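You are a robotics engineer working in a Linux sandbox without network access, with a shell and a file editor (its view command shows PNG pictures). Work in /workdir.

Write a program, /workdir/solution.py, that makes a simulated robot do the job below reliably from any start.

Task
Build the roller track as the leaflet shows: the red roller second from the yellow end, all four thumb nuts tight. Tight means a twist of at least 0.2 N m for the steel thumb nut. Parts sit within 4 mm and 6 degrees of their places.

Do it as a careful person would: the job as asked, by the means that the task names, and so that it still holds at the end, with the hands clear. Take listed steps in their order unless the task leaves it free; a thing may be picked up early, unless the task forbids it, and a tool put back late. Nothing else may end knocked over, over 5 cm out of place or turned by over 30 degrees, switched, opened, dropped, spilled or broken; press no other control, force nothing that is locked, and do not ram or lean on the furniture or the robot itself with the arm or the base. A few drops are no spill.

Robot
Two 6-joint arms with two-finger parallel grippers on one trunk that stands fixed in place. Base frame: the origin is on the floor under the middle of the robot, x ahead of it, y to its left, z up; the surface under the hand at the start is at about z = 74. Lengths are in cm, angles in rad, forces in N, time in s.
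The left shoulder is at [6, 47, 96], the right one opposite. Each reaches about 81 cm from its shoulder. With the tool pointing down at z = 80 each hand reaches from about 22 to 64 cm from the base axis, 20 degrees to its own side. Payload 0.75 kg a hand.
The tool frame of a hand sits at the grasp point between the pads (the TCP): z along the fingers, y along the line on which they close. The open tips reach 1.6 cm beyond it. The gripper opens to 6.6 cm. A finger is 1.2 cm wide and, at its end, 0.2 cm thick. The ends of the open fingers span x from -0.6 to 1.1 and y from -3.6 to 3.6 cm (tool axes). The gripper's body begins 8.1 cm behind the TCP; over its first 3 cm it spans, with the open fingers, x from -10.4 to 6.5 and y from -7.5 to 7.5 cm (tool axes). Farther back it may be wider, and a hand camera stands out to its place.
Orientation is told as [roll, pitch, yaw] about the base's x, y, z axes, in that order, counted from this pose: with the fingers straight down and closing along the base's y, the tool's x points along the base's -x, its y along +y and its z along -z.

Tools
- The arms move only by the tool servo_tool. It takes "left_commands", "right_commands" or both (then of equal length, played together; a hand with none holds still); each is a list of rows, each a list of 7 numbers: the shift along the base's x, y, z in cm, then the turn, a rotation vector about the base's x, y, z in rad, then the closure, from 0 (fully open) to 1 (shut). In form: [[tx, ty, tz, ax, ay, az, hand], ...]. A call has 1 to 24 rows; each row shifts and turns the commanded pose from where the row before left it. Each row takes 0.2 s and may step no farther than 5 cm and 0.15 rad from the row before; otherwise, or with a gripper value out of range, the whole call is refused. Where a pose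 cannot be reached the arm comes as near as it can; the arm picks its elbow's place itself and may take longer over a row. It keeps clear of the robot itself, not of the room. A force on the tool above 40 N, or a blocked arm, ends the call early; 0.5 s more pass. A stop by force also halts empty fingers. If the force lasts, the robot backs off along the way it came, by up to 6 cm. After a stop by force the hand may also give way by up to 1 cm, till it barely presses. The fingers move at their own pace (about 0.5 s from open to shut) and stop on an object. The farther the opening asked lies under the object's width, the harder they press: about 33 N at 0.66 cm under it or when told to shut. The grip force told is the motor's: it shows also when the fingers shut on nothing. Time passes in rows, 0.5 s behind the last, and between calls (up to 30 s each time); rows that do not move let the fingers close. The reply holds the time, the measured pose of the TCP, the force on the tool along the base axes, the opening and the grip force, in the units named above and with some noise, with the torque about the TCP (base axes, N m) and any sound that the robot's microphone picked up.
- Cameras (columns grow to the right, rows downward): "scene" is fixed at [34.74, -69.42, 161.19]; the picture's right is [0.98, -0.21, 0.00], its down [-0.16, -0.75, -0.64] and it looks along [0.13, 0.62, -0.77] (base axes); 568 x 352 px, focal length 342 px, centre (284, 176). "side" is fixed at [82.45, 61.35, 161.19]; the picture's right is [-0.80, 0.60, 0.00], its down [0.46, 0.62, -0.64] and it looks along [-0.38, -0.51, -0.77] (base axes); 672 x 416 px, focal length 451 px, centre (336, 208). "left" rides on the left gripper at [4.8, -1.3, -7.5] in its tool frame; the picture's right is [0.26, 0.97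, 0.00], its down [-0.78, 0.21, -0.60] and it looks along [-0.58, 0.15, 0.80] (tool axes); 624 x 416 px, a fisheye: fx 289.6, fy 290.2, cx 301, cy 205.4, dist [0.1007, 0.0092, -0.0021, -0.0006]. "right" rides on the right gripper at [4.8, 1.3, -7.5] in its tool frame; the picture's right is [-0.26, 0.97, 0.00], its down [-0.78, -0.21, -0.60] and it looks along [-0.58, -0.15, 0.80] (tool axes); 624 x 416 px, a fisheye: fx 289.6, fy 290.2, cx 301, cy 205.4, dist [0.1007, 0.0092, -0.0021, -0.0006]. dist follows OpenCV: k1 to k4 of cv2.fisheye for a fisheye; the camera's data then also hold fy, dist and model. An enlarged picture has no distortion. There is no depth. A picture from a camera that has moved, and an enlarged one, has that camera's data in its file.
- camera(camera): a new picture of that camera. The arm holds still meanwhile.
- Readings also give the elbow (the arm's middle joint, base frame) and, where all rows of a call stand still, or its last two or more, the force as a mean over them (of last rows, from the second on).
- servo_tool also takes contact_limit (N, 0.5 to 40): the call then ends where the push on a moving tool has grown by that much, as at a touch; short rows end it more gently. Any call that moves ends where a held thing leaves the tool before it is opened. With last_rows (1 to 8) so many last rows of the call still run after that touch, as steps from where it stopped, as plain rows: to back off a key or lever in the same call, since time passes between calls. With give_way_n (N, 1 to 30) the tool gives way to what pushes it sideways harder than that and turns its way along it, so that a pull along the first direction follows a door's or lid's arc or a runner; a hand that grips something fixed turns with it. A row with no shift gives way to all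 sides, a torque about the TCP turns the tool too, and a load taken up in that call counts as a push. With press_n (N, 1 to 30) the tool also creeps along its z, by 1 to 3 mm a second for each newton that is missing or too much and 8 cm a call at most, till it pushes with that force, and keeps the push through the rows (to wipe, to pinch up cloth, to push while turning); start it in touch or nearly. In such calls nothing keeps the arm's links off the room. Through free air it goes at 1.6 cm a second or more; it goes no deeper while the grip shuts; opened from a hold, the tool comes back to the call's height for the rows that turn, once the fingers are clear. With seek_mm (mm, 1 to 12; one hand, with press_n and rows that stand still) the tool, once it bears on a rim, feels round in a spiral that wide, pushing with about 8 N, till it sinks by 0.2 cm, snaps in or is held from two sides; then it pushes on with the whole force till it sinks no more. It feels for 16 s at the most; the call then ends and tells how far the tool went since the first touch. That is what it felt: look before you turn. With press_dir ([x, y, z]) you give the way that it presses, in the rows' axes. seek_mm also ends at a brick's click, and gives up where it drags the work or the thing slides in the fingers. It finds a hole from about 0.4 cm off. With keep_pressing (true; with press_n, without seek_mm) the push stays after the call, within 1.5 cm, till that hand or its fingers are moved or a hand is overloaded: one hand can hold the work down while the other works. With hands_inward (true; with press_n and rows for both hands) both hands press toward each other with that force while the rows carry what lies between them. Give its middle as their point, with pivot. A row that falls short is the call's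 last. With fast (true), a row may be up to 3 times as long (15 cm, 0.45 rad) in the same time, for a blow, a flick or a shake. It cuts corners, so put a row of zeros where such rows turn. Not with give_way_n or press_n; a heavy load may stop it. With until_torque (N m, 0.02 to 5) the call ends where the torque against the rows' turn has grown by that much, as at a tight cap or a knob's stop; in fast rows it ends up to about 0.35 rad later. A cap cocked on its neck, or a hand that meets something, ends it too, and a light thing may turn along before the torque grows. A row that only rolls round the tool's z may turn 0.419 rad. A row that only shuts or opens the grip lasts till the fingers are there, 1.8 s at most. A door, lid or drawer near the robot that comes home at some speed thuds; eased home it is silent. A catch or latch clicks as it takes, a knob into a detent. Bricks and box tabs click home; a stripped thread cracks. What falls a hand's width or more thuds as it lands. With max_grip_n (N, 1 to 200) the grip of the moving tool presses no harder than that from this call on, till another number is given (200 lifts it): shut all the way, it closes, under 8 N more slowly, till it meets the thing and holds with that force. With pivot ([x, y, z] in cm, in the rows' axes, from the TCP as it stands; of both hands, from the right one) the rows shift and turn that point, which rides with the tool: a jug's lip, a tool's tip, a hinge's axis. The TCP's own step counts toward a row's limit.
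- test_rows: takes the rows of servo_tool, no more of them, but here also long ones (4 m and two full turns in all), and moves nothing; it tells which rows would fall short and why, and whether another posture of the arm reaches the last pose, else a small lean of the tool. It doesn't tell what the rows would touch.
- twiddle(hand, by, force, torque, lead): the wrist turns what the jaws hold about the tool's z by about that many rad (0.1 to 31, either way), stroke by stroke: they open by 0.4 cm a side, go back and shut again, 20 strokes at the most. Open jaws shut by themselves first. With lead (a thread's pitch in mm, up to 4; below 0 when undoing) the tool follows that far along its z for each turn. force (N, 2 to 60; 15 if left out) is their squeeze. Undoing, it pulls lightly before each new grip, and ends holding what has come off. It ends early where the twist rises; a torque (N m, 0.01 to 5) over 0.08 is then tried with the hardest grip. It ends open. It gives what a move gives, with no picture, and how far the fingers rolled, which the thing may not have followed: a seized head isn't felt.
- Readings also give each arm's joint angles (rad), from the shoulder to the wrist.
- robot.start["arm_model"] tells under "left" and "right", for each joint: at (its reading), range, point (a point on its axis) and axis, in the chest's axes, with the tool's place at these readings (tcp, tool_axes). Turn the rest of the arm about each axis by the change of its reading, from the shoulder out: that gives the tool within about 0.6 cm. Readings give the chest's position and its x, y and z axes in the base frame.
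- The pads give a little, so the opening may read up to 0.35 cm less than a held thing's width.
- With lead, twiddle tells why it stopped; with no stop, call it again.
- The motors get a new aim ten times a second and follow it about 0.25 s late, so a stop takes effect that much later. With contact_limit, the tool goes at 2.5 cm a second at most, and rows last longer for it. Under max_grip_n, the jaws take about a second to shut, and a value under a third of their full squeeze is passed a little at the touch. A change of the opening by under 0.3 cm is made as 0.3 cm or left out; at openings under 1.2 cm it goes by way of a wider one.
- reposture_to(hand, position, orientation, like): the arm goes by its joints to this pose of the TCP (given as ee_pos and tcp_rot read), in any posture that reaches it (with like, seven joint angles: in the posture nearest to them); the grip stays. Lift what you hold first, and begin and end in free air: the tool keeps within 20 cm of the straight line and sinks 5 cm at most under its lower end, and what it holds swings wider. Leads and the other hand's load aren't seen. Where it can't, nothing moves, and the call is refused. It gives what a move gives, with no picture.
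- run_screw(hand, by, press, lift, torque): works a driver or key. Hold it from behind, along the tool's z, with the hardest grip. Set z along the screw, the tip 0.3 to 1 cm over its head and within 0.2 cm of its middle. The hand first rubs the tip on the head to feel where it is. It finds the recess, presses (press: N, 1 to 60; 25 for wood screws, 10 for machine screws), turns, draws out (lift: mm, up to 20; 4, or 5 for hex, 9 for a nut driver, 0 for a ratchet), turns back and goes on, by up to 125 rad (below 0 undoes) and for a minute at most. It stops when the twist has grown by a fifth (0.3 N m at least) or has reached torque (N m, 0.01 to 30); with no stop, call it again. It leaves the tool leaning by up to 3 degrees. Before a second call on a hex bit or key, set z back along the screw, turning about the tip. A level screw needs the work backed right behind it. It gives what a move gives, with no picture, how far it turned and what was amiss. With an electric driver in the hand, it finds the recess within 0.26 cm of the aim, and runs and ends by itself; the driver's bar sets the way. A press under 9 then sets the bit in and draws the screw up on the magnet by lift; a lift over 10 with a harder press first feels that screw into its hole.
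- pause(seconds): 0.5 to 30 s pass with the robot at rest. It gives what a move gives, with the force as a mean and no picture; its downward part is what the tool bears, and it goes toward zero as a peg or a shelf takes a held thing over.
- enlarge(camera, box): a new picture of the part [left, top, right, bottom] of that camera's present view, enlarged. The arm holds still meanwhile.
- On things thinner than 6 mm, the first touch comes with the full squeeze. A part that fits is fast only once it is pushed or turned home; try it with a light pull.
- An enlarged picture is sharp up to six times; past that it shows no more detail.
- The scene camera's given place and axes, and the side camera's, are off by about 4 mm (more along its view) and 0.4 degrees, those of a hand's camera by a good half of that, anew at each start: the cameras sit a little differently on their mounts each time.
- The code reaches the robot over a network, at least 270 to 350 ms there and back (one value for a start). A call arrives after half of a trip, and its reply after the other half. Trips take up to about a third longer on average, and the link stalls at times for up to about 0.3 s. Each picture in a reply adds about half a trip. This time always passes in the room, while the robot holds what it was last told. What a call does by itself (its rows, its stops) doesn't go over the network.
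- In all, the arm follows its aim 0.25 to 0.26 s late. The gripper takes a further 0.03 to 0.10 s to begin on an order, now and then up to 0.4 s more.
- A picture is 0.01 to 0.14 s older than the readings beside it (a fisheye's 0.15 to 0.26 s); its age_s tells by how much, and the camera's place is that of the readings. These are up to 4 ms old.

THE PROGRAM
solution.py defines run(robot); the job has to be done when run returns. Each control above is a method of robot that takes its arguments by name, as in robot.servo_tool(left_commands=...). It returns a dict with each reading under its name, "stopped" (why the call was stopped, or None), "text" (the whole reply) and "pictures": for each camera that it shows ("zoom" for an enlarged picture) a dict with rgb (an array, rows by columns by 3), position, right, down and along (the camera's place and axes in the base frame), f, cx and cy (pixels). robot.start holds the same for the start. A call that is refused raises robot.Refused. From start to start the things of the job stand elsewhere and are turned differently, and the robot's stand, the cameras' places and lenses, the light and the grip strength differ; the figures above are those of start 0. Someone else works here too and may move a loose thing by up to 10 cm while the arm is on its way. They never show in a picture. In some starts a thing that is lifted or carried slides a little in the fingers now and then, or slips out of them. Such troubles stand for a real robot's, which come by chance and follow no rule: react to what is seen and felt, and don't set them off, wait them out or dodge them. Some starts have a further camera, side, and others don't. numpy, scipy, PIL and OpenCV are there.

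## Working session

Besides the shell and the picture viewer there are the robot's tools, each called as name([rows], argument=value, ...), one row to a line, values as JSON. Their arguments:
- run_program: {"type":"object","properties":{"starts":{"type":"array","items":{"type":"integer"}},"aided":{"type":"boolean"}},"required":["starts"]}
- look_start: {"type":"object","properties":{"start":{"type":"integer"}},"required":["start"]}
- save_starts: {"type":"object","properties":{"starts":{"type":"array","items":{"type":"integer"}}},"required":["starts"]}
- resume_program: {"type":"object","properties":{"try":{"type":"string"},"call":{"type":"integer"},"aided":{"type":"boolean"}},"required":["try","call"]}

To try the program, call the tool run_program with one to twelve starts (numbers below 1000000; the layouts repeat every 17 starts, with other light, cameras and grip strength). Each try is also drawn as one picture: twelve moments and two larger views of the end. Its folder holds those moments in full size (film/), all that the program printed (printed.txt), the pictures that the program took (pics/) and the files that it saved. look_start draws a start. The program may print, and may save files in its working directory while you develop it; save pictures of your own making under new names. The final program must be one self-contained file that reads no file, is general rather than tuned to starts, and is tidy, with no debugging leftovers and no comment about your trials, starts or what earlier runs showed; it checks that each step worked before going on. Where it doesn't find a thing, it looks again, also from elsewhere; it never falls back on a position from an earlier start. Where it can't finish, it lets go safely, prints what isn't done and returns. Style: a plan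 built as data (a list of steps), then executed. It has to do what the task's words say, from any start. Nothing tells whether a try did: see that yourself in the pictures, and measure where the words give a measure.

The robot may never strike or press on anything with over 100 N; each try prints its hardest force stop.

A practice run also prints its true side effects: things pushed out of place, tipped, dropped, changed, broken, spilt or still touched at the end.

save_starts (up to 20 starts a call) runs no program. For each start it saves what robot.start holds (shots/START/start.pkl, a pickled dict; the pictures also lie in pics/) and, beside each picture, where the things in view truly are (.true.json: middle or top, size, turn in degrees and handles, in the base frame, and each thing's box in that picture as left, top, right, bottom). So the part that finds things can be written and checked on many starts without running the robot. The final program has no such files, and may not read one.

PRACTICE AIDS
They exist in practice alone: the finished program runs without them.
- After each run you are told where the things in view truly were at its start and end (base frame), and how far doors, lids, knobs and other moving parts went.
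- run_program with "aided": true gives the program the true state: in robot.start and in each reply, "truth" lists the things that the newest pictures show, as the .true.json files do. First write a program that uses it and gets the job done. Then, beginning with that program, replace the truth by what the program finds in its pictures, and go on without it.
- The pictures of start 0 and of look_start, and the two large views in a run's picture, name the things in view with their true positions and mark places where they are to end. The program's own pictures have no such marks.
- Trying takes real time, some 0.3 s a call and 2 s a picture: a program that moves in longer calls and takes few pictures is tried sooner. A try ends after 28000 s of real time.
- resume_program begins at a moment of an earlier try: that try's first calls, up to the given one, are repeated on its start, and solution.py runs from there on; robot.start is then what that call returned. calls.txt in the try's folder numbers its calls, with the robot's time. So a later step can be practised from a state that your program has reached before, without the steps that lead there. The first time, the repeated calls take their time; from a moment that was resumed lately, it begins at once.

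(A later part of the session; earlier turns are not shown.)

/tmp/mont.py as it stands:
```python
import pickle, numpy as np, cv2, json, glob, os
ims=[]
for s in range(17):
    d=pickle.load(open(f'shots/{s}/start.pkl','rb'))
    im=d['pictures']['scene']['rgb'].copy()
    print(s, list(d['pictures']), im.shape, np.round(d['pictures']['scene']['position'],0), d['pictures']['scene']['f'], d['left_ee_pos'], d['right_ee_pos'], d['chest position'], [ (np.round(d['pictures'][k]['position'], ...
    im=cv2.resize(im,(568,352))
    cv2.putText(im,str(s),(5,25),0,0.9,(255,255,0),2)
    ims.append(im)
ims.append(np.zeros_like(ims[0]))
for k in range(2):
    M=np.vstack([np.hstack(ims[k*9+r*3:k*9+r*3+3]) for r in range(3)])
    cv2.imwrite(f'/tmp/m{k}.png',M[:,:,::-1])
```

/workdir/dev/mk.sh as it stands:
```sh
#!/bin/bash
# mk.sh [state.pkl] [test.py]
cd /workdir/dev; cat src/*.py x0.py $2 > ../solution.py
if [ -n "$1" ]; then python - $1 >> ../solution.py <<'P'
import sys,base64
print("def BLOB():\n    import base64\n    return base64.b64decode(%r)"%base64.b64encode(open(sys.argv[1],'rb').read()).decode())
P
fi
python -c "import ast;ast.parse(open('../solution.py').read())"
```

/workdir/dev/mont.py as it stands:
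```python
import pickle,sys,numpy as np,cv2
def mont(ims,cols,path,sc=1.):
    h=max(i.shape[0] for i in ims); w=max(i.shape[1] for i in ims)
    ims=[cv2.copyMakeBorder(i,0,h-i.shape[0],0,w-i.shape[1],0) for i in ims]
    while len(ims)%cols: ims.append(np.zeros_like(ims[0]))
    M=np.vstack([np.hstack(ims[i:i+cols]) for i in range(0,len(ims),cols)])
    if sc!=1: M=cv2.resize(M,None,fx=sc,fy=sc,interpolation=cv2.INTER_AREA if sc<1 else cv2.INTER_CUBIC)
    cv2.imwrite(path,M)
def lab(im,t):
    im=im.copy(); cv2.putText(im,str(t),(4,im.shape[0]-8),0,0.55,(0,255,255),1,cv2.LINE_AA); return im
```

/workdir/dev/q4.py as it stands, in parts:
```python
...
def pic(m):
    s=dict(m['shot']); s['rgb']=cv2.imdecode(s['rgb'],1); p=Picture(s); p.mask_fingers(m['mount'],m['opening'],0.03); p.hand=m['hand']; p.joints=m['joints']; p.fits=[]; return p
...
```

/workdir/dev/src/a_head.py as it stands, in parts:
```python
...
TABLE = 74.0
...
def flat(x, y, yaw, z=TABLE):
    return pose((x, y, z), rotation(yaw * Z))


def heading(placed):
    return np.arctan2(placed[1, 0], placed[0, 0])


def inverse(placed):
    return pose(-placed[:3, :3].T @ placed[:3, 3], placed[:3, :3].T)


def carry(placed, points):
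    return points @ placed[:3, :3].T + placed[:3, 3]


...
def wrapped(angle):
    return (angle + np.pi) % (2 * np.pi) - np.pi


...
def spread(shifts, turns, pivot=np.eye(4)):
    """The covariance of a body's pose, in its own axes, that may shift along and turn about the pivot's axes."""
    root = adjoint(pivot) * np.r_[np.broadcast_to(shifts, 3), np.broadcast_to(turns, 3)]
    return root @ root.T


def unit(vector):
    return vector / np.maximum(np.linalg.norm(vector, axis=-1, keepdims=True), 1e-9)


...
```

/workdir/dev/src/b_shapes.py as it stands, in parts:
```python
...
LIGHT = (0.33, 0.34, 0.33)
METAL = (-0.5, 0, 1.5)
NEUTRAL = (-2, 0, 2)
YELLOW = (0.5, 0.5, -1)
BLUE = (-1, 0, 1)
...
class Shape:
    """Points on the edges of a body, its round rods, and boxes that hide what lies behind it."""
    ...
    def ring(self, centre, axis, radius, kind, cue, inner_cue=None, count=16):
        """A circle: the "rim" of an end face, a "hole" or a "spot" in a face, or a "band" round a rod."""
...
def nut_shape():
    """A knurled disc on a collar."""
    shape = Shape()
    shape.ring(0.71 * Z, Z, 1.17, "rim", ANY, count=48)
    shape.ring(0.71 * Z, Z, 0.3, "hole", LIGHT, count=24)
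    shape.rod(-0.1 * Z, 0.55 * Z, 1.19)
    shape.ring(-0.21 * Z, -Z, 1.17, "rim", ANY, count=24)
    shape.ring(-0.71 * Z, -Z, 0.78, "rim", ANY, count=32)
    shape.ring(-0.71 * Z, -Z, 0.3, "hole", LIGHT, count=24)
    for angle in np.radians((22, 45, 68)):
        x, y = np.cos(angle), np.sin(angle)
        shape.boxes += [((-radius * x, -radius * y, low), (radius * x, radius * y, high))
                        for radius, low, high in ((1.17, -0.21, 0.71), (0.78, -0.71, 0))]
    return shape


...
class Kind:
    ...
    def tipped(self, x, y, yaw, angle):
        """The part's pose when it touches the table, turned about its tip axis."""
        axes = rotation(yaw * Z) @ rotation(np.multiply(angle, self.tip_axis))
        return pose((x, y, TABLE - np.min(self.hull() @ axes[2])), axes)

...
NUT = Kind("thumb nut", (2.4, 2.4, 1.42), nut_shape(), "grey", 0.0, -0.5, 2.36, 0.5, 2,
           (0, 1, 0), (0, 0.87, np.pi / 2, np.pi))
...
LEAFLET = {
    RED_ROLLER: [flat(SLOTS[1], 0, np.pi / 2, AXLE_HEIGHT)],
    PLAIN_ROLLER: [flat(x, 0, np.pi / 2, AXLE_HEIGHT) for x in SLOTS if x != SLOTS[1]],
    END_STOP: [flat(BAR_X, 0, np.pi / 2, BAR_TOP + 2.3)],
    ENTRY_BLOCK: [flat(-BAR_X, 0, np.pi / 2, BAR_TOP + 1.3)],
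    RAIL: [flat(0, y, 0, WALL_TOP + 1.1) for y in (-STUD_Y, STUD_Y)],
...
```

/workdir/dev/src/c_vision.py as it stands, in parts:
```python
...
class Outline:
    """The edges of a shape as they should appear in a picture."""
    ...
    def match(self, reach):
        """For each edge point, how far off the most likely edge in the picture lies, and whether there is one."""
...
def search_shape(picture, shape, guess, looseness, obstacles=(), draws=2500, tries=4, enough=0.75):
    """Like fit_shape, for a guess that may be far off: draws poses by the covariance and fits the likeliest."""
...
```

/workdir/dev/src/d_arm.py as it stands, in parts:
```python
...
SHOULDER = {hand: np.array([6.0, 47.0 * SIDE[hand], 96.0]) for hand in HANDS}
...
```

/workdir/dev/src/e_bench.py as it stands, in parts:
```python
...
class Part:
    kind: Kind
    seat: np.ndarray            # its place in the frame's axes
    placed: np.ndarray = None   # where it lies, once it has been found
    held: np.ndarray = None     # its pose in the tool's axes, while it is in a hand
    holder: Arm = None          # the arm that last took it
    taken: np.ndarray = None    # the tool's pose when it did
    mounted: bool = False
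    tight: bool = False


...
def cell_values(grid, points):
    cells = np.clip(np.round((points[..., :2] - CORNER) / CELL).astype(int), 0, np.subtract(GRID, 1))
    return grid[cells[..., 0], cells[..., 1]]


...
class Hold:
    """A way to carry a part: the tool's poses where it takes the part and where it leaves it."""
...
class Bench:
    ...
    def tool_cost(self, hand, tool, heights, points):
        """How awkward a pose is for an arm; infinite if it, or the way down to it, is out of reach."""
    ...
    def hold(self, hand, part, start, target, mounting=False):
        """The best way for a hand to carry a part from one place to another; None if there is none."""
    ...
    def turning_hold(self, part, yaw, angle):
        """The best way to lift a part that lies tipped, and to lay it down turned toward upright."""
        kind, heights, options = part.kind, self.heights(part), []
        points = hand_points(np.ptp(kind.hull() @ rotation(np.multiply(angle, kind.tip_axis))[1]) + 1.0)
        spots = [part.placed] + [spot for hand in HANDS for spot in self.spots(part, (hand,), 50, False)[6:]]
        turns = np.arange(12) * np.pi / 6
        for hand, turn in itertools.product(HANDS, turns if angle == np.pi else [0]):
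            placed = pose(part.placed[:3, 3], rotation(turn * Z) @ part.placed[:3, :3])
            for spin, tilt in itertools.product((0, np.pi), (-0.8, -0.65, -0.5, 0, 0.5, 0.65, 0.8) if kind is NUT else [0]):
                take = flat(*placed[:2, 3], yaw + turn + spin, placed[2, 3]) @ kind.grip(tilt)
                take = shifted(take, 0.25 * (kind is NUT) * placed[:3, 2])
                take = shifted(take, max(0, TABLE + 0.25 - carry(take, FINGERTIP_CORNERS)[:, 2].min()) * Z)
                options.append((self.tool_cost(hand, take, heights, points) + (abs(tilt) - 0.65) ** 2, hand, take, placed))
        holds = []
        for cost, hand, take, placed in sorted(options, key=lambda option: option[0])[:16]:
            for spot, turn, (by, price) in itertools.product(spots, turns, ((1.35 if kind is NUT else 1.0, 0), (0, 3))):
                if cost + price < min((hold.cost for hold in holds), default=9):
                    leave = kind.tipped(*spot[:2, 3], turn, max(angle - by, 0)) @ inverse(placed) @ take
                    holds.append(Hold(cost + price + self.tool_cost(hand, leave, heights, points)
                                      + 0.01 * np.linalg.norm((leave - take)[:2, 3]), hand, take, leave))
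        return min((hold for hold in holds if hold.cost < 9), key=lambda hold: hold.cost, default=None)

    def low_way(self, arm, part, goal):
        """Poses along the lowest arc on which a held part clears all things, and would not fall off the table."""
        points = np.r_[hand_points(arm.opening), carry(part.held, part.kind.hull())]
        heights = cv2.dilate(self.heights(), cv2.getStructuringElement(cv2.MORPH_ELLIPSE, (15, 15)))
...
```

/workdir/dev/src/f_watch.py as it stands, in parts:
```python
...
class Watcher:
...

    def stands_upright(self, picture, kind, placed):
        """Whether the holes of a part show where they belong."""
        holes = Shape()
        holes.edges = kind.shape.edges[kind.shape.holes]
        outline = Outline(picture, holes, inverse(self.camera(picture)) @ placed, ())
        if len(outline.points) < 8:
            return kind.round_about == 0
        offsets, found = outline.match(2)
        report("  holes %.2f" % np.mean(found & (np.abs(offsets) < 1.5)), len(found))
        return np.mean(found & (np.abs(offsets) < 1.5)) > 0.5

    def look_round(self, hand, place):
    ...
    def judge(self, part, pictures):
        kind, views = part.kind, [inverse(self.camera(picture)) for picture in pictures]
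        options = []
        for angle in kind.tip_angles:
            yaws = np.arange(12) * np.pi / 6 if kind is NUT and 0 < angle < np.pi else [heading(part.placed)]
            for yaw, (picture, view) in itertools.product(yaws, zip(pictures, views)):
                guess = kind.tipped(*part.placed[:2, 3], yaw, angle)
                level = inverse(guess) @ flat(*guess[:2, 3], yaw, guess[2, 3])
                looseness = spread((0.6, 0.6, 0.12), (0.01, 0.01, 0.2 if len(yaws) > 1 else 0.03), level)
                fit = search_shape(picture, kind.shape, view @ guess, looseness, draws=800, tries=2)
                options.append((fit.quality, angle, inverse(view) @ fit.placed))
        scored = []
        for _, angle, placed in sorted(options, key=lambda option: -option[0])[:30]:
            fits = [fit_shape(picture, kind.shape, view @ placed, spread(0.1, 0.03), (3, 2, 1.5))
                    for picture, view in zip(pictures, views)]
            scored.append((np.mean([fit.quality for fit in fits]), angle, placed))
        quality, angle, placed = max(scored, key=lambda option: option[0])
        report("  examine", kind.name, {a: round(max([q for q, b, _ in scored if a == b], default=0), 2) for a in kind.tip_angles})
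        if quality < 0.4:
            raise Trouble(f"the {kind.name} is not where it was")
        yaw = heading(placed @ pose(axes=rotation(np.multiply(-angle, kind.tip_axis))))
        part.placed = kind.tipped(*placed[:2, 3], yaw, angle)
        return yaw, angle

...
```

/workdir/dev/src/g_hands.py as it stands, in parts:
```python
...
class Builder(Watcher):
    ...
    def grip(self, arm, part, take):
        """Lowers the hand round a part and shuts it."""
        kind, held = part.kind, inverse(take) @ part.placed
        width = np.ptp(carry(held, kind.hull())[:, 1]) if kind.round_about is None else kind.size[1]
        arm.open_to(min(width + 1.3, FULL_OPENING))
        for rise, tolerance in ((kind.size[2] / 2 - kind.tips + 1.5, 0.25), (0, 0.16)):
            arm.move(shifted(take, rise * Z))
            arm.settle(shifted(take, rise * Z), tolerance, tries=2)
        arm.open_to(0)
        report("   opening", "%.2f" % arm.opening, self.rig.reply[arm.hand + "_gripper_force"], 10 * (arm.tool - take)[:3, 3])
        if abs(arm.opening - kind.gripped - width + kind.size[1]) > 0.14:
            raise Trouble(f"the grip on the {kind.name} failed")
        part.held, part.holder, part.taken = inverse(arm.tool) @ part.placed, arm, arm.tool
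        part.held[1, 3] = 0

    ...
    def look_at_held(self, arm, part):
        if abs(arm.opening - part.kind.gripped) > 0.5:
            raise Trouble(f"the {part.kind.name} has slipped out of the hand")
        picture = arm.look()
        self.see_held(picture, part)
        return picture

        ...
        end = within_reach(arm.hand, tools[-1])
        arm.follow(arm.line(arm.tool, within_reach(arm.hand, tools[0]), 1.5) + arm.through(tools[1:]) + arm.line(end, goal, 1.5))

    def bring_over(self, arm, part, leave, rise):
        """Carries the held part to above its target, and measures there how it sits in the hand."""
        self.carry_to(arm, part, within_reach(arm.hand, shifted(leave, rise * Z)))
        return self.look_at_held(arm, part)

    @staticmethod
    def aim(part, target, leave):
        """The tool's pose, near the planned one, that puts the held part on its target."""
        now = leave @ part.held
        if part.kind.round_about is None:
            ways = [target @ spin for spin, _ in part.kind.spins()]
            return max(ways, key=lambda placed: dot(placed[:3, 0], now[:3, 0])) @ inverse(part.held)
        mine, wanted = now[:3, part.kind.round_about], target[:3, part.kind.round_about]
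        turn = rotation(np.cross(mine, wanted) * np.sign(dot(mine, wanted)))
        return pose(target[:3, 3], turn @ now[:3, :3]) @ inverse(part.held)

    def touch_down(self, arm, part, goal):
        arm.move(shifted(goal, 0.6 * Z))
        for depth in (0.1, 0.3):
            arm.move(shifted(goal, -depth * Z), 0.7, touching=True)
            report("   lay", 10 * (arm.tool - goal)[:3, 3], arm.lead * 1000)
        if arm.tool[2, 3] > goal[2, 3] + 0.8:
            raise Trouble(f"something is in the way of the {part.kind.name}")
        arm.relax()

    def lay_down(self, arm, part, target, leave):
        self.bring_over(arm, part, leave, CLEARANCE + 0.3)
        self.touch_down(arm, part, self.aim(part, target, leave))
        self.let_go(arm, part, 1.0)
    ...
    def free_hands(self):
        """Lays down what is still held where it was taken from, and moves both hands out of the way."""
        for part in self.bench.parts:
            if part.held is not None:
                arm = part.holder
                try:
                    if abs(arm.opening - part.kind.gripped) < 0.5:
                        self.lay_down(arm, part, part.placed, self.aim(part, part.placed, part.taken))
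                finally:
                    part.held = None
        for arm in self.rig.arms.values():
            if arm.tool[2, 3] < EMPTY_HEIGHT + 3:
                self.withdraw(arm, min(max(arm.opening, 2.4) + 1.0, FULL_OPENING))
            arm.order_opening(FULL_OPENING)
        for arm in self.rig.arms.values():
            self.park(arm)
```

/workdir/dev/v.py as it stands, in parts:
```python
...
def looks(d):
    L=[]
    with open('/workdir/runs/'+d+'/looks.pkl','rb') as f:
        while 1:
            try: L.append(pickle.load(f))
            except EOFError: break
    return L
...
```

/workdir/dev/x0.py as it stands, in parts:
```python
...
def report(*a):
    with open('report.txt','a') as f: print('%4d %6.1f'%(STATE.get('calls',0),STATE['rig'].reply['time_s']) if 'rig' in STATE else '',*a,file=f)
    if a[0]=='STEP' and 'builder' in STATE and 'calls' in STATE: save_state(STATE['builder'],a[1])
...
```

```bash
cd /workdir/runs; for s in 201 202 203 204; do echo == $s; grep -E "LABEL|TRUTH|examine|TURN|TROUBLE|holes|opening|NOTE" 020_start$s/report.txt | cut -c1-190; done
```

```text
== 201
  46   97.0 TRUTH [47.1, -33.6, 74.7] -50.0 0 believed [ 47.5 -33.6  74.7]
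  46   97.0   examine thumb nut {0: np.float64(0.81), 0.87: np.float64(0.29), 1.5707963267948966: np.float64(0.2), 3.141592653589793: np.float64(0.26)}
  46   97.0 LABEL 0 (np.float64(4.633120797237134e-07), 0)
  46   97.0 TURN thumb nut right 3.03 [ 48.1 -33.6  76.3] [-0.5 -0.  -0.9] [ 48.1 -33.6  76.3] [-0.5  0.  -0.9]
  55  116.3    opening 2.34 32.9 [1.7 0.4 0.7]
  73  151.3 TRUTH [47.0, -33.6, 74.7] -49.0 0 believed [ 47.2 -33.6  74.7]
  73  151.3   examine thumb nut {0: np.float64(0.81), 0.87: np.float64(0.3), 1.5707963267948966: np.float64(0.22), 3.141592653589793: np.float64(0.21)}
  73  151.3 LABEL 1.5707963267948966 (np.float64(1.9591327558694482e-05), 0)
  73  151.3 TURN thumb nut right 3.03 [ 48.3 -33.6  76.5] [-0.5 -0.  -0.9] [ 48.3 -33.6  76.5] [-0.5 -0.  -0.9]
  81  170.2    opening 2.34 33.1 [ 0.   0.3 -3.1]
  99  205.6 TRUTH [47.1, -33.5, 74.7] -49.0 0 believed [ 47.3 -33.5  75.2]
  99  205.6   examine thumb nut {0: np.float64(0.82), 0.87: np.float64(0.32), 1.5707963267948966: np.float64(0.22), 3.141592653589793: np.float64(0.26)}
  99  205.6 LABEL 2.991592653589793 (np.float64(0.4661797866605094), 0)
 108  237.9   examine thumb nut {0: np.float64(0.81), 0.87: np.float64(0.28), 1.5707963267948966: np.float64(0.19), 3.141592653589793: np.float64(0.2)}
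 108  237.9 TRUTH [47.1, -33.5, 74.7] -49.0 0 believed [ 47.4 -33.5  74.7]
 117  269.7 TRUTH [43.8, -22.4, 74.7] -30.0 0 believed [ 44.2 -22.3  74.7]
 117  269.7   examine thumb nut {0: np.float64(0.77), 0.87: np.float64(0.29), 1.5707963267948966: np.float64(0.22), 3.141592653589793: np.float64(0.3)}
 117  269.7 LABEL 0 (np.float64(-3.387247662527925e-06), 0)
 117  269.7 TURN thumb nut right 0.17 [ 43.8 -22.3  76.4] [ 0.5  0.  -0.9] [ 42.9 -22.   76.5] [-0.3 -0.2 -0.9]
 125  289.0    opening 2.38 32.9 [ 2.1 -0.1 -1.4]
 143  325.8 TRUTH [41.0, -22.9, 74.7] 5.0 0 believed [ 42.1 -22.4  75. ]
 143  325.8   examine thumb nut {0: np.float64(0.8), 0.87: np.float64(0.29), 1.5707963267948966: np.float64(0.2), 3.141592653589793: np.float64(0.24)}
 143  325.8 LABEL 0.9 (np.float64(0.509931238457565), 0)
 152  358.2   examine thumb nut {0: np.float64(0.77), 0.87: np.float64(0.27), 1.5707963267948966: np.float64(0.19), 3.141592653589793: np.float64(0.2)}
 152  358.2 TRUTH [41.0, -22.9, 74.7] 5.0 0 believed [ 41.4 -22.9  74.7]
 152  358.2 TURN entry block left 0.62 [33.2 40.7 77.1] [ 0.  0. -1.] [32.3 39.6 76.6] [ 0.4  0.7 -0.5]
 161  379.9    opening 2.10 32.9 [-0.2  0.6 -2.5]
 179  419.8 TRUTH [32.1, 39.4, 75.1] -14.0 90 believed [33.1 40.7 75.6]
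 179  419.8   examine entry block {0: np.float64(0.34), 1.5707963267948966: np.float64(0.82)}
 179  419.8 LABEL 1.5707963267948966 (np.float64(-0.5244023163975442), 1.5707963267948966)
 188  448.4   examine entry block {0: np.float64(0.35), 1.5707963267948966: np.float64(0.73)}
 188  448.4 TURN entry block left 0.52 [32.3 39.6 76.9] [ 0.  0. -1.] [33.1 41.  76.7] [-0.4 -0.7 -0.5]
 196  463.0    opening 2.52 32.8 [-0.3  0.1 -1.6]
 214  501.5   examine entry block {0: np.float64(0.83), 1.5707963267948966: np.float64(0.39)}
 214  501.5 TRUTH [33.0, 40.7, 75.3] -120.0 0 believed [33.4 40.7 75.3]
 214  501.5 TURN rail left 1.93 [45.5 10.3 76.5] [ 0.  0. -1.] [40.7 53.5 76.3] [ 0.4 -0.7 -0.5]
 223  518.9    opening 2.12 33.0 [-0.3 -0.7  0.5]
 242  563.6 TRUTH [46.2, 57.3, 75.1] 29.0 90 believed [47.1 56.1 75.9]
 242  563.6   examine rail {0: np.float64(0.86), 1.5707963267948966: np.float64(0.82)}
 242  563.6 LABEL 1.5707963267948966 (np.float64(-2.6287499022245537), 0)
 251  592.0   examine rail {0: np.float64(0.86), 1.5707963267948966: np.float64(0.81)}
 251  592.0 TRUTH [46.2, 57.3, 75.1] 29.0 90 believed [46.6 57.5 75.1]
== 202
  46   98.9 TRUTH [40.2, -30.0, 74.7] -122.0 0 believed [ 40.2 -30.4  74.7]
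  46   98.9   examine thumb nut {0: np.float64(0.8), 0.87: np.float64(0.32), 1.5707963267948966: np.float64(0.22), 3.141592653589793: np.float64(0.34)}
  46   98.9 LABEL 0 (np.float64(1.6792351731183346e-08), 0)
  46   98.9 TURN thumb nut right 3.03 [ 40.8 -30.3  76.3] [-0.5  0.  -0.9] [ 40.8 -30.3  76.3] [-0.5 -0.  -0.9]
  54  117.7    opening 2.38 26.8 [ 1.   0.6 -1.1]
  71  153.2 TRUTH [40.1, -29.9, 74.7] -123.0 0 believed [ 40.  -30.2  74.7]
  71  153.2   examine thumb nut {0: np.float64(0.8), 0.87: np.float64(0.33), 1.5707963267948966: np.float64(0.19), 3.141592653589793: np.float64(0.34)}
  71  153.2 LABEL 1.5707963267948966 (np.float64(0.0037524740573917784), 0)
  71  153.2 TURN thumb nut right 3.03 [ 41.1 -30.2  76.5] [-0.5 -0.  -0.9] [ 41.1 -30.2  76.5] [-0.5  0.  -0.9]
  79  172.0    opening 2.38 27.0 [ 0.6  0.3 -0.1]
  96  206.8 TRUTH [40.2, -30.0, 74.7] -123.0 0 believed [ 40.1 -30.3  75.2]
  96  206.8   examine thumb nut {0: np.float64(0.81), 0.87: np.float64(0.31), 1.5707963267948966: np.float64(0.21), 3.141592653589793: np.float64(0.36)}
  96  206.8 LABEL 2.991592653589793 (np.float64(-0.48708577630897093), 0)
 105  239.2   examine thumb nut {0: np.float64(0.8), 0.87: np.float64(0.34), 1.5707963267948966: np.float64(0.19), 3.141592653589793: np.float64(0.34)}
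 105  239.2 TRUTH [40.2, -30.0, 74.7] -123.0 0 believed [ 40.1 -30.3  74.7]
 115  273.4 TRUTH [44.5, -46.4, 74.7] 106.0 0 believed [ 44.4 -46.9  74.7]
 115  273.4   examine thumb nut {0: np.float64(0.82), 0.87: np.float64(0.33), 1.5707963267948966: np.float64(0.2), 3.141592653589793: np.float64(0.27)}
 115  273.4 LABEL 0 (np.float64(-7.041751590572621e-07), 0)
 115  273.4 TURN thumb nut right 3.00 [ 45.2 -46.8  76.1] [-0.6 -0.  -0.8] [ 45.2 -46.8  76.1] [-0.6  0.  -0.8]
 126  295.6    opening 2.35 26.6 [-0.2  0.   0.6]
 144  332.4 TRUTH [44.5, -46.4, 74.7] 106.0 0 believed [ 44.4 -46.8  74.7]
 144  332.4   examine thumb nut {0: np.float64(0.83), 0.87: np.float64(0.33), 1.5707963267948966: np.float64(0.3), 3.141592653589793: np.float64(0.32)}
 144  332.4 LABEL 0.9 (np.float64(0.007381715455951227), 0)
 153  365.4   examine thumb nut {0: np.float64(0.83), 0.87: np.float64(0.35), 1.5707963267948966: np.float64(0.19), 3.141592653589793: np.float64(0.33)}
 153  365.4 TRUTH [44.5, -46.4, 74.7] 106.0 0 believed [ 44.5 -46.8  74.7]
 153  365.4 TURN entry block left 0.68 [35.9 28.9 77.1] [ 0.  0. -1.] [36.3 29.  76.6] [ 0.7  0.4 -0.5]
 164  390.2    opening 2.12 27.0 [ 1.8 -0.3  1.1]
 182  429.9 TRUTH [36.7, 29.5, 75.1] -154.0 90 believed [37.8 29.9 75.6]
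 182  429.9   examine entry block {0: np.float64(0.33), 1.5707963267948966: np.float64(0.87)}
 182  429.9 LABEL 1.5707963267948966 (np.float64(-1.049891645688134), 1.5707963267948966)
 191  459.2   examine entry block {0: np.float64(0.31), 1.5707963267948966: np.float64(0.9)}
 191  459.2 TURN entry block left 0.62 [37.  29.4 76.9] [ 0.  0. -1.] [37.8 29.  76.7] [ 0.7  0.4 -0.5]
 199  475.0    opening 2.55 27.6 [ 0.3 -0.4 -0.9]
 217  516.2   examine entry block {0: np.float64(0.89), 1.5707963267948966: np.float64(0.39)}
 217  516.2 TRUTH [37.6, 29.4, 75.3] -150.0 0 believed [38.  29.  75.3]
 217  516.2 TURN rail left 1.34 [29.2  7.6 76.6] [ 0.  0. -1.] [25.4 19.1 76.3] [-0.4 -0.7 -0.5]
 225  532.8    opening 2.15 26.8 [ 0.2 -0.5 -0.6]
 244  577.5 TRUTH [28.8, 16.9, 76.6] -16.0 86 believed [28.4 14.4 75.6]
 244  577.5   examine rail {0: np.float64(0.05), 1.5707963267948966: np.float64(0.04)}
 244  577.5 TROUBLE the rail is not where it was
 244  577.5 LABEL 1.5707963267948966 None
 253  606.6   examine rail {0: np.float64(0.04), 1.5707963267948966: np.float64(0.05)}
    yaw, angle = self.examine(part, hand)
  File "solution.py", line 1353, in examine
== 203
  46   99.7 TRUTH [34.6, -32.8, 74.7] -25.0 0 believed [ 34.7 -32.6  74.7]
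  46   99.7   examine thumb nut {0: np.float64(0.78), 0.87: np.float64(0.3), 1.5707963267948966: np.float64(0.18), 3.141592653589793: np.float64(0.21)}
  46   99.7 LABEL 0 (np.float64(-1.2763574316469833e-06), 0)
  46   99.7 TURN thumb nut right 3.15 [ 35.5 -32.6  76.3] [-0.5 -0.  -0.9] [ 35.1 -31.9  76.3] [-0.2 -0.4 -0.9]
  53  117.9    opening 2.37 27.0 [ 0.6  0.  -3. ]
  71  157.5 TRUTH [34.6, -32.9, 74.7] 35.0 0 believed [ 34.7 -32.6  74.7]
  71  157.5   examine thumb nut {0: np.float64(0.8), 0.87: np.float64(0.3), 1.5707963267948966: np.float64(0.17), 3.141592653589793: np.float64(0.25)}
  71  157.5 LABEL 1.5707963267948966 (np.float64(1.0478392609446616), 0)
  71  157.5 TURN thumb nut right 3.03 [ 35.  -31.8  76.5] [-0.2 -0.4 -0.9] [ 35.  -31.8  76.5] [-0.2 -0.4 -0.9]
  77  173.9    opening 2.35 27.0 [ 0.1  0.2 -2.6]
  95  211.3 TRUTH [34.6, -32.7, 74.7] 35.0 0 believed [ 34.6 -32.6  75.2]
  95  211.3   examine thumb nut {0: np.float64(0.82), 0.87: np.float64(0.33), 1.5707963267948966: np.float64(0.17), 3.141592653589793: np.float64(0.28)}
  95  211.3 LABEL 2.991592653589793 (np.float64(1.059032003139033), 0)
 104  244.2   examine thumb nut {0: np.float64(0.81), 0.87: np.float64(0.31), 1.5707963267948966: np.float64(0.23), 3.141592653589793: np.float64(0.2)}
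 104  244.2 TRUTH [34.6, -32.7, 74.7] 35.0 0 believed [ 34.5 -32.5  74.7]
 113  277.7 TRUTH [34.5, -42.4, 74.7] 148.0 0 believed [ 34.8 -42.3  74.7]
 113  277.7   examine thumb nut {0: np.float64(0.8), 0.87: np.float64(0.32), 1.5707963267948966: np.float64(0.17), 3.141592653589793: np.float64(0.22)}
 113  277.7 LABEL 0 (np.float64(-6.339170731536955e-07), 0)
 113  277.7 TURN thumb nut right 3.02 [ 35.4 -42.2  76.3] [-0.5 -0.  -0.9] [ 35.4 -42.2  76.3] [-0.5  0.  -0.9]
 121  296.8    opening 2.39 27.2 [ 1.9 -0.8 -1.6]
 139  333.2 TRUTH [34.4, -42.4, 74.7] 147.0 0 believed [ 34.3 -42.3  74.6]
 139  333.2   examine thumb nut {0: np.float64(0.81), 0.87: np.float64(0.32), 1.5707963267948966: 0, 3.141592653589793: np.float64(0.2)}
 139  333.2 LABEL 0.9 (np.float64(-0.00861883455443846), 0)
 148  366.1   examine thumb nut {0: np.float64(0.79), 0.87: np.float64(0.31), 1.5707963267948966: 0, 3.141592653589793: np.float64(0.2)}
 148  366.1 TRUTH [34.4, -42.4, 74.7] 147.0 0 believed [ 34.7 -42.3  74.7]
 148  366.1 TURN entry block left 0.64 [30.5 34.5 77.1] [ 0.  0. -1.] [30.3 35.9 76.6] [-0.  -0.8 -0.5]
 157  388.8    opening 2.10 27.2 [-0.3  1.2 -2.2]
 159  395.7 NOTE stops so far: 1, the hardest at 46 N | stopped in row 1 (left hand): the force on the tool passed its limit at 46 N (the readings are from after the stop); the commanded pos
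== 204
  46   97.5 TRUTH [35.3, -27.3, 74.7] 8.0 0 believed [ 35.5 -27.6  74.7]
  46   97.5   examine thumb nut {0: np.float64(0.81), 0.87: np.float64(0.33), 1.5707963267948966: np.float64(0.18), 3.141592653589793: np.float64(0.26)}
  46   97.5 LABEL 0 (np.float64(-8.166627893258452e-07), 0)
  46   97.5 TURN thumb nut right 0.54 [ 34.6 -27.7  76.3] [ 0.5 -0.  -0.9] [ 36.7 -28.4  76. ] [-0.8  0.4 -0.5]
  54  113.5    opening 2.34 32.9 [-0.7 -0.3 -2.1]
  72  156.3 TRUTH [35.7, -26.8, 75.3] -122.0 90 believed [ 35.6 -27.7  75. ]
  72  156.3   examine thumb nut {0: np.float64(0.2), 0.87: np.float64(0.37), 1.5707963267948966: np.float64(0.51), 3.141592653589793: 0}
  72  156.3 LABEL 1.5707963267948966 (np.float64(-0.5677854042686883), 1.5707963267948966)
  72  156.3 TURN thumb nut right 0.45 [ 35.5 -26.9  76.6] [ 0.6 -0.4 -0.7] [ 37.2 -27.2  75.6] [-0.6 -0.  -0.8]
  79  176.1    opening 2.34 32.8 [ 1.   0.6 -2.5]
  96  213.2 TRUTH [35.7, -26.9, 74.7] -162.0 180 believed [ 36.1 -27.2  74.7]
  96  213.2   examine thumb nut {0: np.float64(0.44), 0.87: np.float64(0.28), 1.5707963267948966: np.float64(0.33), 3.141592653589793: np.float64(0.55)}
  96  213.2 LABEL 2.991592653589793 (np.float64(-3.137325337909641), 3.141592653589793)
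 105  245.4   examine thumb nut {0: np.float64(0.52), 0.87: np.float64(0.31), 1.5707963267948966: np.float64(0.33), 3.141592653589793: np.float64(0.5)}
 105  245.4 TRUTH [35.7, -26.9, 74.7] -162.0 180 believed [ 35.9 -27.2  74.7]
 114  278.0 TRUTH [45.9, -25.2, 74.7] 80.0 0 believed [ 46.2 -25.6  74.7]
 114  278.0   examine thumb nut {0: np.float64(0.79), 0.87: np.float64(0.29), 1.5707963267948966: np.float64(0.18), 3.141592653589793: np.float64(0.27)}
 114  278.0 LABEL 0 (np.float64(-2.3125300040249298e-06), 0)
 114  278.0 TURN thumb nut right 1.06 [ 45.8 -25.5  76.3] [ 0.  0. -1.] [ 46.6 -26.5  76.2] [-0.4  0.7 -0.6]
 122  293.6    opening 2.34 32.9 [-1.4 -0.4 -0.1]
 140  334.7 TRUTH [46.1, -24.4, 74.7] 13.0 0 believed [ 46.5 -25.6  75. ]
 140  334.7   examine thumb nut {0: np.float64(0.8), 0.87: np.float64(0.32), 1.5707963267948966: np.float64(0.17), 3.141592653589793: np.float64(0.31)}
 140  334.7 LABEL 0.9 (np.float64(-1.0425112904740785), 0)
 149  367.0   examine thumb nut {0: np.float64(0.8), 0.87: np.float64(0.3), 1.5707963267948966: 0, 3.141592653589793: np.float64(0.32)}
 149  367.0 TRUTH [46.1, -24.4, 74.7] 13.0 0 believed [ 46.3 -24.8  74.7]
 149  367.0 TURN entry block left 0.52 [36.4 28.6 77.1] [ 0.  0. -1.] [38.1 28.7 76.6] [-0.8 -0.  -0.5]
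 159  389.4    opening 2.11 33.3 [ 0.2 -1.1 -0.9]
 176  425.9 TRUTH [36.5, 28.7, 75.1] 0.0 90 believed [36.7 28.5 75.6]
 176  425.9   examine entry block {0: np.float64(0.35), 1.5707963267948966: np.float64(0.83)}
 176  425.9 LABEL 1.5707963267948966 (np.float64(1.5695037959765459), 1.5707963267948966)
 185  454.5   examine entry block {0: np.float64(0.37), 1.5707963267948966: np.float64(0.81)}
 185  454.5 TURN entry block left 0.56 [37.  28.5 76.9] [ 0.  0. -1.] [40.3 28.4 76.7] [ 0.   0.8 -0.5]
 193  470.3    opening 2.53 33.1 [ 0.3 -1.1 -1.1]
 211  511.0   examine entry block {0: np.float64(0.91), 1.5707963267948966: np.float64(0.37)}
 211  511.0 TRUTH [40.0, 28.8, 75.3] -90.0 0 believed [40.5 28.5 75.3]
 211  511.0 TURN rail right 1.51 [37.3 -5.5 76.6] [ 0.  0. -1.] [ 39.  -43.2  76.3] [-0.   0.8 -0.5]
 220  528.8    opening 2.14 32.9 [-0.6  0.9 -0.7]
 239  572.7 TRUTH [45.1, -43.0, 75.1] 179.0 90 believed [ 45.2 -42.   75.4]
 239  572.7   examine rail {0: np.float64(0.87), 1.5707963267948966: np.float64(0.81)}
 239  572.7 LABEL 1.5707963267948966 (np.float64(-0.016025299625441077), 0)
 248  601.5   examine rail {0: np.float64(0.88), 1.5707963267948966: np.float64(0.82)}
 248  601.5 TRUTH [45.1, -43.0, 75.1] 179.0 90 believed [ 45.2 -43.3  75.1]
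```

```bash
cd /workdir/dev; tail -22 ../runs/020_start203/report.txt | cut -c1-220 | head -12; python - <<'P'
from v import looks
print([m['call'] for m in looks('020_start204')])
print([m['call'] for m in looks('020_start203')][-8:])
P
ls ../runs/020_start203/film
```

```text
 159  395.7 Traceback (most recent call last):
  File "solution.py", line 2036, in run
    h=turn(p,yaw,0,1.0); view(p,h,np.pi/2); b.put_right(p,h); truth(p)
  File "solution.py", line 2018, in turn
    b.turn_over(p,hold); return hold.hand
    ~~~~~~~~~~~^^^^^^^^
  File "solution.py", line 1584, in turn_over
    self.touch_down(arm, part, hold.leave)
    ~~~~~~~~~~~~~~~^^^^^^^^^^^^^^^^^^^^^^^
  File "solution.py", line 1628, in touch_down
    arm.move(shifted(goal, 0.6 * Z))
    ~~~~~~~~^^^^^^^^^^^^^^^^^^^^^^^^
[5, 7, 9, 11, 13, 15, 18, 20, 22, 24, 26, 28, 30, 32, 35, 37, 40, 42, 44, 46, 48, 66, 68, 70, 72, 75, 90, 92, 94, 96, 99, 101, 103, 105, 108, 110, 112, 114, 116, 134, 136, 138, 140, 143, 145, 147, 149, 153, 170, 172, 174, 176, 179, 181, 183, 185, 188, 205, 207, 209, 211, 214, 233, 235, 237, 239, 242, 244, 246, 248]
[135, 137, 139, 142, 144, 146, 148, 152]
00_0s.png
01_23s.png
02_54s.png
03_77s.png
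04_94s.png
05_117s.png
06_146s.png
07_178s.png
08_222s.png
09_272s.png
10_343s.png
11_396s.png
```

```bash
cd /workdir/dev; python v.py 020_start204:90r,92r,94r,96r,99r,101r,103r,105r,108r,110r,112r,114r 4 2.5 "(230,90,390,250)"; cp /tmp/v.png /tmp/v1.png; grep -B6 -A1 "stops so far" ../runs/020_start203/report.txt | cut -c1-250
```

```text
 139  333.2 LABEL 0.9 (np.float64(-0.00861883455443846), 0)
 148  366.1   examine thumb nut {0: np.float64(0.79), 0.87: np.float64(0.31), 1.5707963267948966: 0, 3.141592653589793: np.float64(0.2)}
 148  366.1 TRUTH [34.4, -42.4, 74.7] 147.0 0 believed [ 34.7 -42.3  74.7]
 148  366.1 TURN entry block left 0.64 [30.5 34.5 77.1] [ 0.  0. -1.] [30.3 35.9 76.6] [-0.  -0.8 -0.5]
 157  388.8    opening 2.10 27.2 [-0.3  1.2 -2.2]
 157  388.8    carry 17 [78.8 79.8 81.4 83.4 83.5 83.5 83.5 83.5 83.5 83.4 83.4 83.4 83.3 83.2 83.1 83.  82.9]
 159  395.7 NOTE stops so far: 1, the hardest at 46 N | stopped in row 1 (left hand): the force on the tool passed its limit at 46 N (the readings are from after the stop); the commanded pose is now the measured one
 159  395.7 Traceback (most recent call last):
```

View /tmp/v1.png

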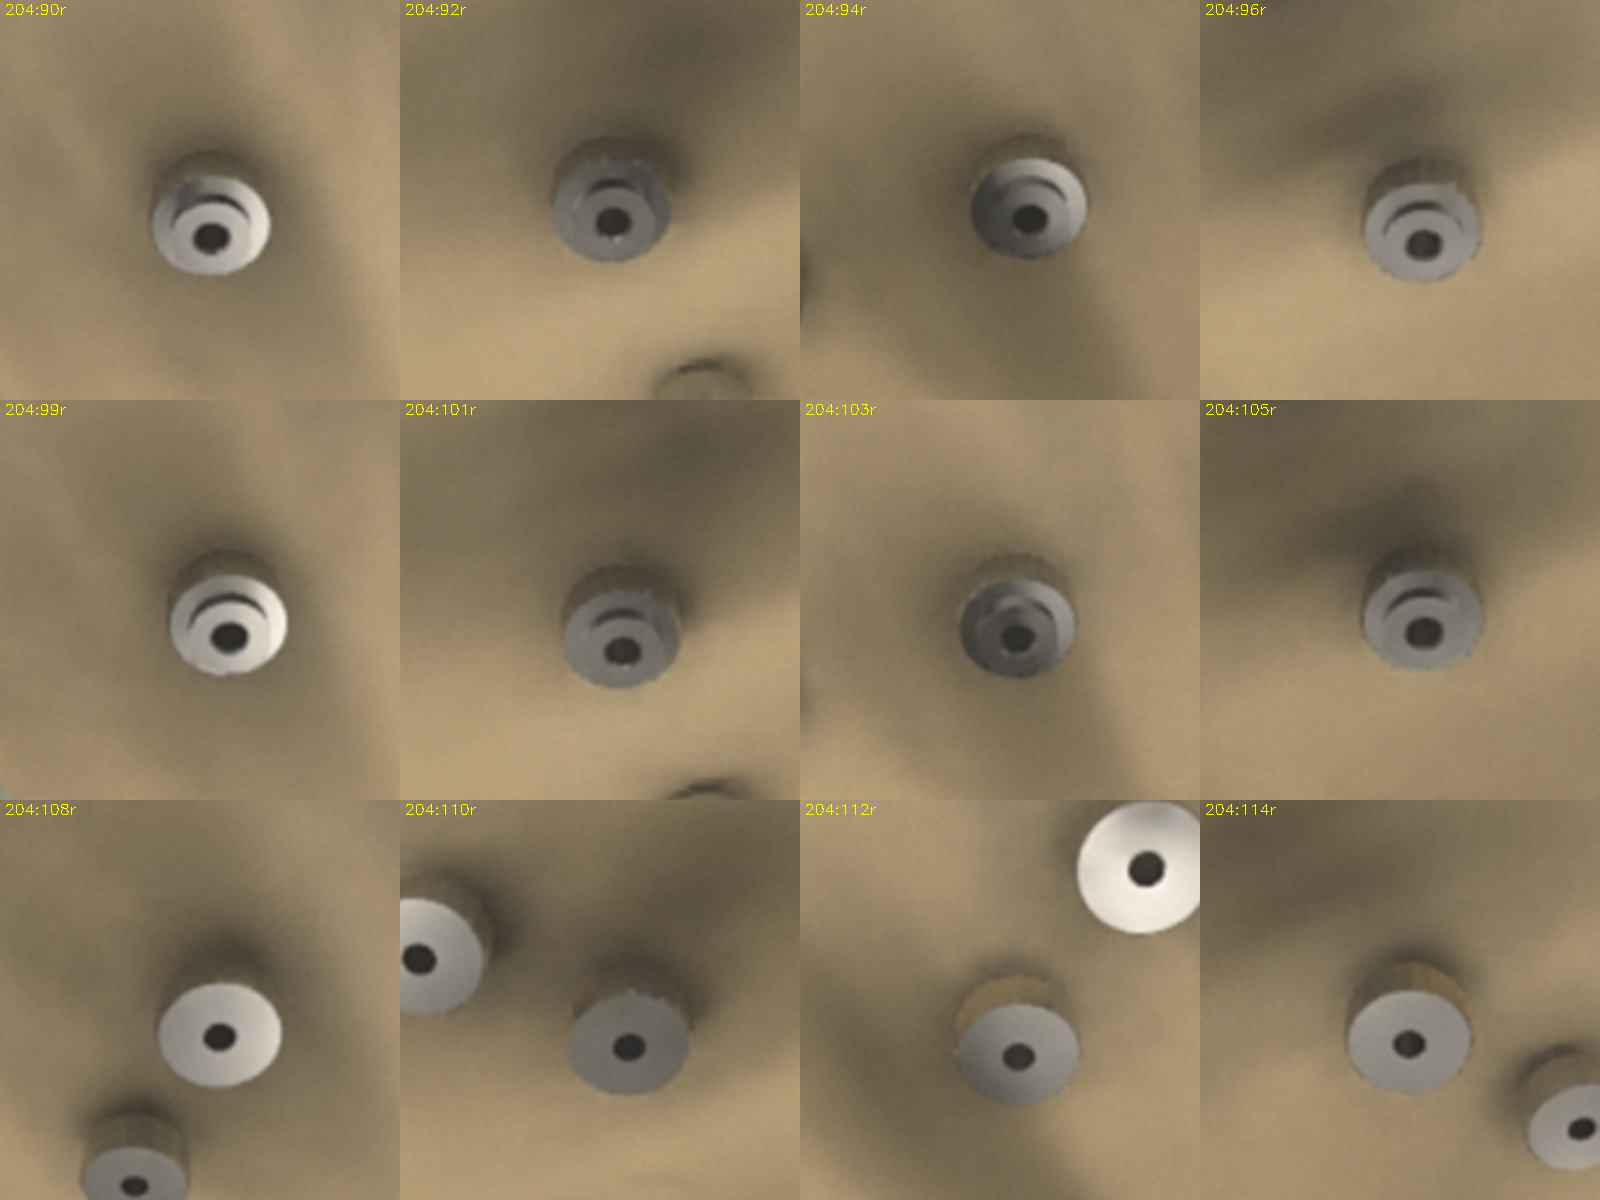

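View /workdir/runs/020_start203/film/11_396s.png

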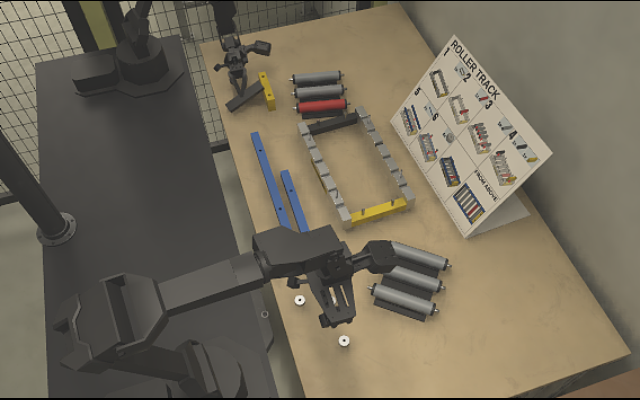

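```bash
cd /workdir/dev; cp -r src old/src3; python - <<'P'
import re
def sub(f,a,b):
    s=open(f).read(); assert s.count(a)==1,(f,a,s.count(a)); open(f,'w').write(s.replace(a,b))
sub('src/b_shapes.py','''    shape.ring(-0.71 * Z, -Z, 0.3, "hole", LIGHT, count=24)''','''    shape.ring(-0.71 * Z, -Z, 0.35, "hole", LIGHT, count=24)''')
sub('src/b_shapes.py','''NEUTRAL = (-2, 0, 2)\n''','')
sub('src/e_bench.py','''    taken: np.ndarray = None    # the tool's pose when it did
''','''    taken: np.ndarray = None    # the tool's pose when it did
    opening: float = None       # what the opening read then
''')
sub('src/e_bench.py','''        for cost, hand, take, placed in sorted(options, key=lambda option: option[0])[:16]:
            for spot, turn, (by, price) in itertools.product(spots, turns, ((1.35 if kind is NUT else 1.0, 0), (0, 3))):
                if cost + price < min((hold.cost for hold in holds), default=9):
                    leave = kind.tipped(*spot[:2, 3], turn, max(angle - by, 0)) @ inverse(placed) @ take
                    holds.append(Hold(cost + price + self.tool_cost(hand, leave, heights, points)
                                      + 0.01 * np.linalg.norm((leave - take)[:2, 3]), hand, take, leave))
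''','''        for cost, hand, take, placed in sorted(options, key=lambda option: option[0])[:16]:
            for spot, turn, by in itertools.product(spots, turns + yaw, (1.35 if kind is NUT else 1.0, 0)):
                laid = kind.tipped(*spot[:2, 3], turn, max(angle - by, 0))
                leave, hull = laid @ inverse(placed) @ take, carry(laid, kind.hull() * 1.3)
                # If it cannot be turned as it lies, it is first laid with its tip axis toward the shoulder.
                askew = np.cross(laid[:3, :3] @ kind.tip_axis, unit(laid[:3, 3] - SHOULDER[hand]))[2]
                price = cost + (by == 0) * (3 + 2 * abs(askew)) + 0.02 * np.linalg.norm((leave - take)[:2, 3]) \\
                    + 0.01 * kind.size[0] * abs(wrapped(turn - yaw))
                if price < min((hold.cost for hold in holds), default=9) and cell_values(heights, hull).max() < TABLE + 0.1:
                    holds.append(Hold(price + self.tool_cost(hand, leave, heights, points), hand, take, leave))
''')
sub('src/g_hands.py','''        part.held, part.holder, part.taken = inverse(arm.tool) @ part.placed, arm, arm.tool
''','''        part.held, part.holder, part.taken, part.opening = inverse(arm.tool) @ part.placed, arm, arm.tool, arm.opening
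''')
sub('src/g_hands.py','''        if abs(arm.opening - part.kind.gripped) > 0.5:''','''        if abs(arm.opening - part.opening) > 0.5:''')
sub('src/g_hands.py','''                    if abs(arm.opening - part.kind.gripped) < 0.5:''','''                    if abs(arm.opening - part.opening) < 0.5:''')
sub('src/f_watch.py','''    def stands_upright(self, picture, kind, placed):
        """Whether the holes of a part show where they belong."""
        holes = Shape()
        holes.edges = kind.shape.edges[kind.shape.holes]
        outline = Outline(picture, holes, inverse(self.camera(picture)) @ placed, ())
        if len(outline.points) < 8:
            return kind.round_about == 0
        offsets, found = outline.match(2)
        report("  holes %.2f" % np.mean(found & (np.abs(offsets) < 1.5)), len(found))
        return np.mean(found & (np.abs(offsets) < 1.5)) > 0.5
''','''    @staticmethod
    def holes_shown(picture, kind, placed):
        """The share of the rims of a part's holes that show where they belong; the pose is in the camera's axes."""
        holes = Shape()
        holes.edges = kind.shape.edges[kind.shape.holes]
        outline = Outline(picture, holes, placed, ())
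        if len(outline.points) < 8:
            return float(kind.round_about == 0)
        offsets, found = outline.match(2)
        return np.mean(found & (np.abs(offsets) < 1.5))

    def stands_upright(self, picture, kind, placed):
        share = self.holes_shown(picture, kind, inverse(self.camera(picture)) @ placed)
        report("  holes %.2f" % share)
        return share > 0.5
''')
P
cat > o9.py <<'P'
from q4 import *
import pickle
np.set_printoptions(precision=2)
class W(Watcher):
    def __init__(s): pass
    def camera(s,p): return p.cam
    def obstacles(s,p,but): return []
w=W()
for run in sys.argv[1:]:
    L={m['call']:m for m in looks(run)}
    for d in pickle.load(open('/workdir/runs/'+run+'/data.pkl','rb')):
        k={k.name:k for k in LEAFLET}[d['kind']]; P=[]
        for c in range(d['calls'][0]+1,d['calls'][1]+1):
            if c in L: p=pic(L[c]); p.cam=L[c]['camera']; P.append(p)
        out=[]
        for p in P:
            g=inverse(p.cam)@flat(*d['truth']['centre'][:2],heading(d['placed']),TABLE+k.size[2]/2)
            f=search_shape(p,k.shape,g,spread((.6,.6,.2),(.008,.008,.001 if k is NUT else .05)))
            out.append('%.2f/%.2f'%(f.quality,w.holes_shown(p,k,f.placed)))
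        print(run,d['kind'],d['truth']['tilt'],out)
P
cat ld.py; python o9.py 020_start201 020_start204 020_start202
```

```text
import glob,pickle,sys,time
for f in sorted(glob.glob('/workdir/dev/src/*.py')): exec(compile(open(f).read(),f,'exec'))
from mont import *
np.set_printoptions(precision=2,suppress=True,linewidth=200)
def draw(p,shape,T,obst=(),sc=1,im=None,col=(255,0,255)):
    if im is None:
        im=np.clip(p.rgb,0,255).astype(np.uint8)[:,:,::-1].copy(); 
        im=cv2.resize(im,None,fx=sc,fy=sc,interpolation=cv2.INTER_CUBIC)
        cs,_=cv2.findContours(cv2.resize(p.blind,None,fx=sc,fy=sc,interpolation=0),cv2.RETR_LIST,cv2.CHAIN_APPROX_SIMPLE); cv2.drawContours(im,cs,-1,(0,200,0),1)
    if shape is not None:
        o=Outline(p,shape,T,obst)
        for u in o.pixels: cv2.circle(im,tuple(np.round(((u+.5)*sc-.5)*16).astype(int)),9,col,-1,cv2.LINE_AA,4)
    return im
def plot(series,w=900,h=260,title=''):
    im=np.full((h,w,3),255,np.uint8); lo=min(np.min(s) for s in series); hi=max(np.max(s) for s in series)+1e-9
    for s,c in zip(series,[(0,0,0),(0,0,255),(255,0,0),(0,160,0),(200,0,200),(0,150,200)]):
        P=np.c_[np.linspace(30,w-10,len(s)),h-15-(np.array(s)-lo)/(hi-lo)*(h-30)].astype(np.int32); cv2.polylines(im,[P],False,c,1,cv2.LINE_AA)
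        for p in P: cv2.circle(im,tuple(p),2,c,-1)
    cv2.putText(im,'%.1f %s'%(hi,title),(0,12),0,.45,(0,0,0)); cv2.putText(im,'%.1f'%lo,(0,h-3),0,.45,(0,0,0)); return im
020_start201 thumb nut 0 ['0.85/1.00', '0.80/1.00', '0.78/1.00', '0.80/1.00']
020_start201 thumb nut 0 ['0.84/1.00', '0.73/1.00', '0.79/1.00', '0.78/1.00']
020_start201 thumb nut 0 ['0.82/1.00', '0.77/1.00', '0.82/1.00', '0.83/1.00']
020_start201 thumb nut 0 ['0.83/1.00', '0.72/1.00', '0.69/1.00', '0.79/1.00']
020_start201 thumb nut 0 ['0.83/1.00', '0.68/1.00', '0.82/1.00', '0.83/1.00']
020_start201 entry block 90 ['0.45/0.00', '0.31/0.00', '0.35/0.00', '0.39/0.00']
020_start201 rail 90 ['0.80/0.00', '0.88/0.00', '0.87/0.00', '0.89/0.00']
020_start204 thumb nut 0 ['0.81/1.00', '0.80/1.00', '0.80/1.00', '0.79/1.00']
020_start204 thumb nut 90 ['0.27/0.79', '0.37/0.96', '0.32/0.67', '0.34/0.58']
020_start204 thumb nut 180 ['0.56/0.17', '0.58/0.21', '0.53/0.29', '0.37/0.62']
020_start204 thumb nut 0 ['0.80/1.00', '0.78/1.00', '0.77/1.00', '0.82/1.00']
020_start204 thumb nut 0 ['0.83/1.00', '0.76/1.00', '0.80/1.00', '0.80/1.00']
020_start204 entry block 90 ['0.31/0.00', '0.35/0.00', '0.46/0.00', '0.38/0.00']
020_start204 rail 90 ['0.84/0.00', '0.86/0.00', '0.91/0.00', '0.88/0.00']
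020_start202 thumb nut 0 ['0.84/1.00', '0.84/1.00', '0.74/1.00', '0.79/1.00']
020_start202 thumb nut 0 ['0.83/1.00', '0.78/1.00', '0.77/1.00', '0.81/1.00']
020_start202 thumb nut 0 ['0.83/1.00', '0.80/1.00', '0.79/1.00', '0.82/1.00']
020_start202 thumb nut 0 ['0.83/1.00', '0.80/1.00', '0.78/1.00', '0.82/1.00']
020_start202 thumb nut 0 ['0.87/1.00', '0.84/1.00', '0.80/1.00', '0.80/1.00']
020_start202 entry block 90 ['0.44/0.00', '0.34/0.00', '0.36/0.00', '0.40/0.00']
020_start202 rail 86 ['0.03/0.00', '0.30/0.00', '0.13/0.69', '0.06/0.25']
```

```bash
cd /workdir/dev; python - <<'P'
def sub(f,a,b):
    s=open(f).read(); assert s.count(a)==1,(f,a,s.count(a)); open(f,'w').write(s.replace(a,b))
sub('src/f_watch.py','return share > 0.5','return share > 0.7')
sub('src/f_watch.py','''            scored.append((np.mean([fit.quality for fit in fits]), angle, placed))
''','''            holes = max(self.holes_shown(picture, kind, fit.placed) for picture, fit in zip(pictures, fits))
            scored.append((np.mean([fit.quality for fit in fits]) - 0.4 * (angle == 0) * (1 - holes), angle, placed))
''')
sub('src/f_watch.py','''{a: round(max([q for q, b, _ in scored if a == b], default=0), 2) for a in kind.tip_angles}''','''["%.2f" % max([q for q, b, _ in scored if a == b], default=0) for a in kind.tip_angles]''')
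P
./mk.sh
```

```text
(no output)
```

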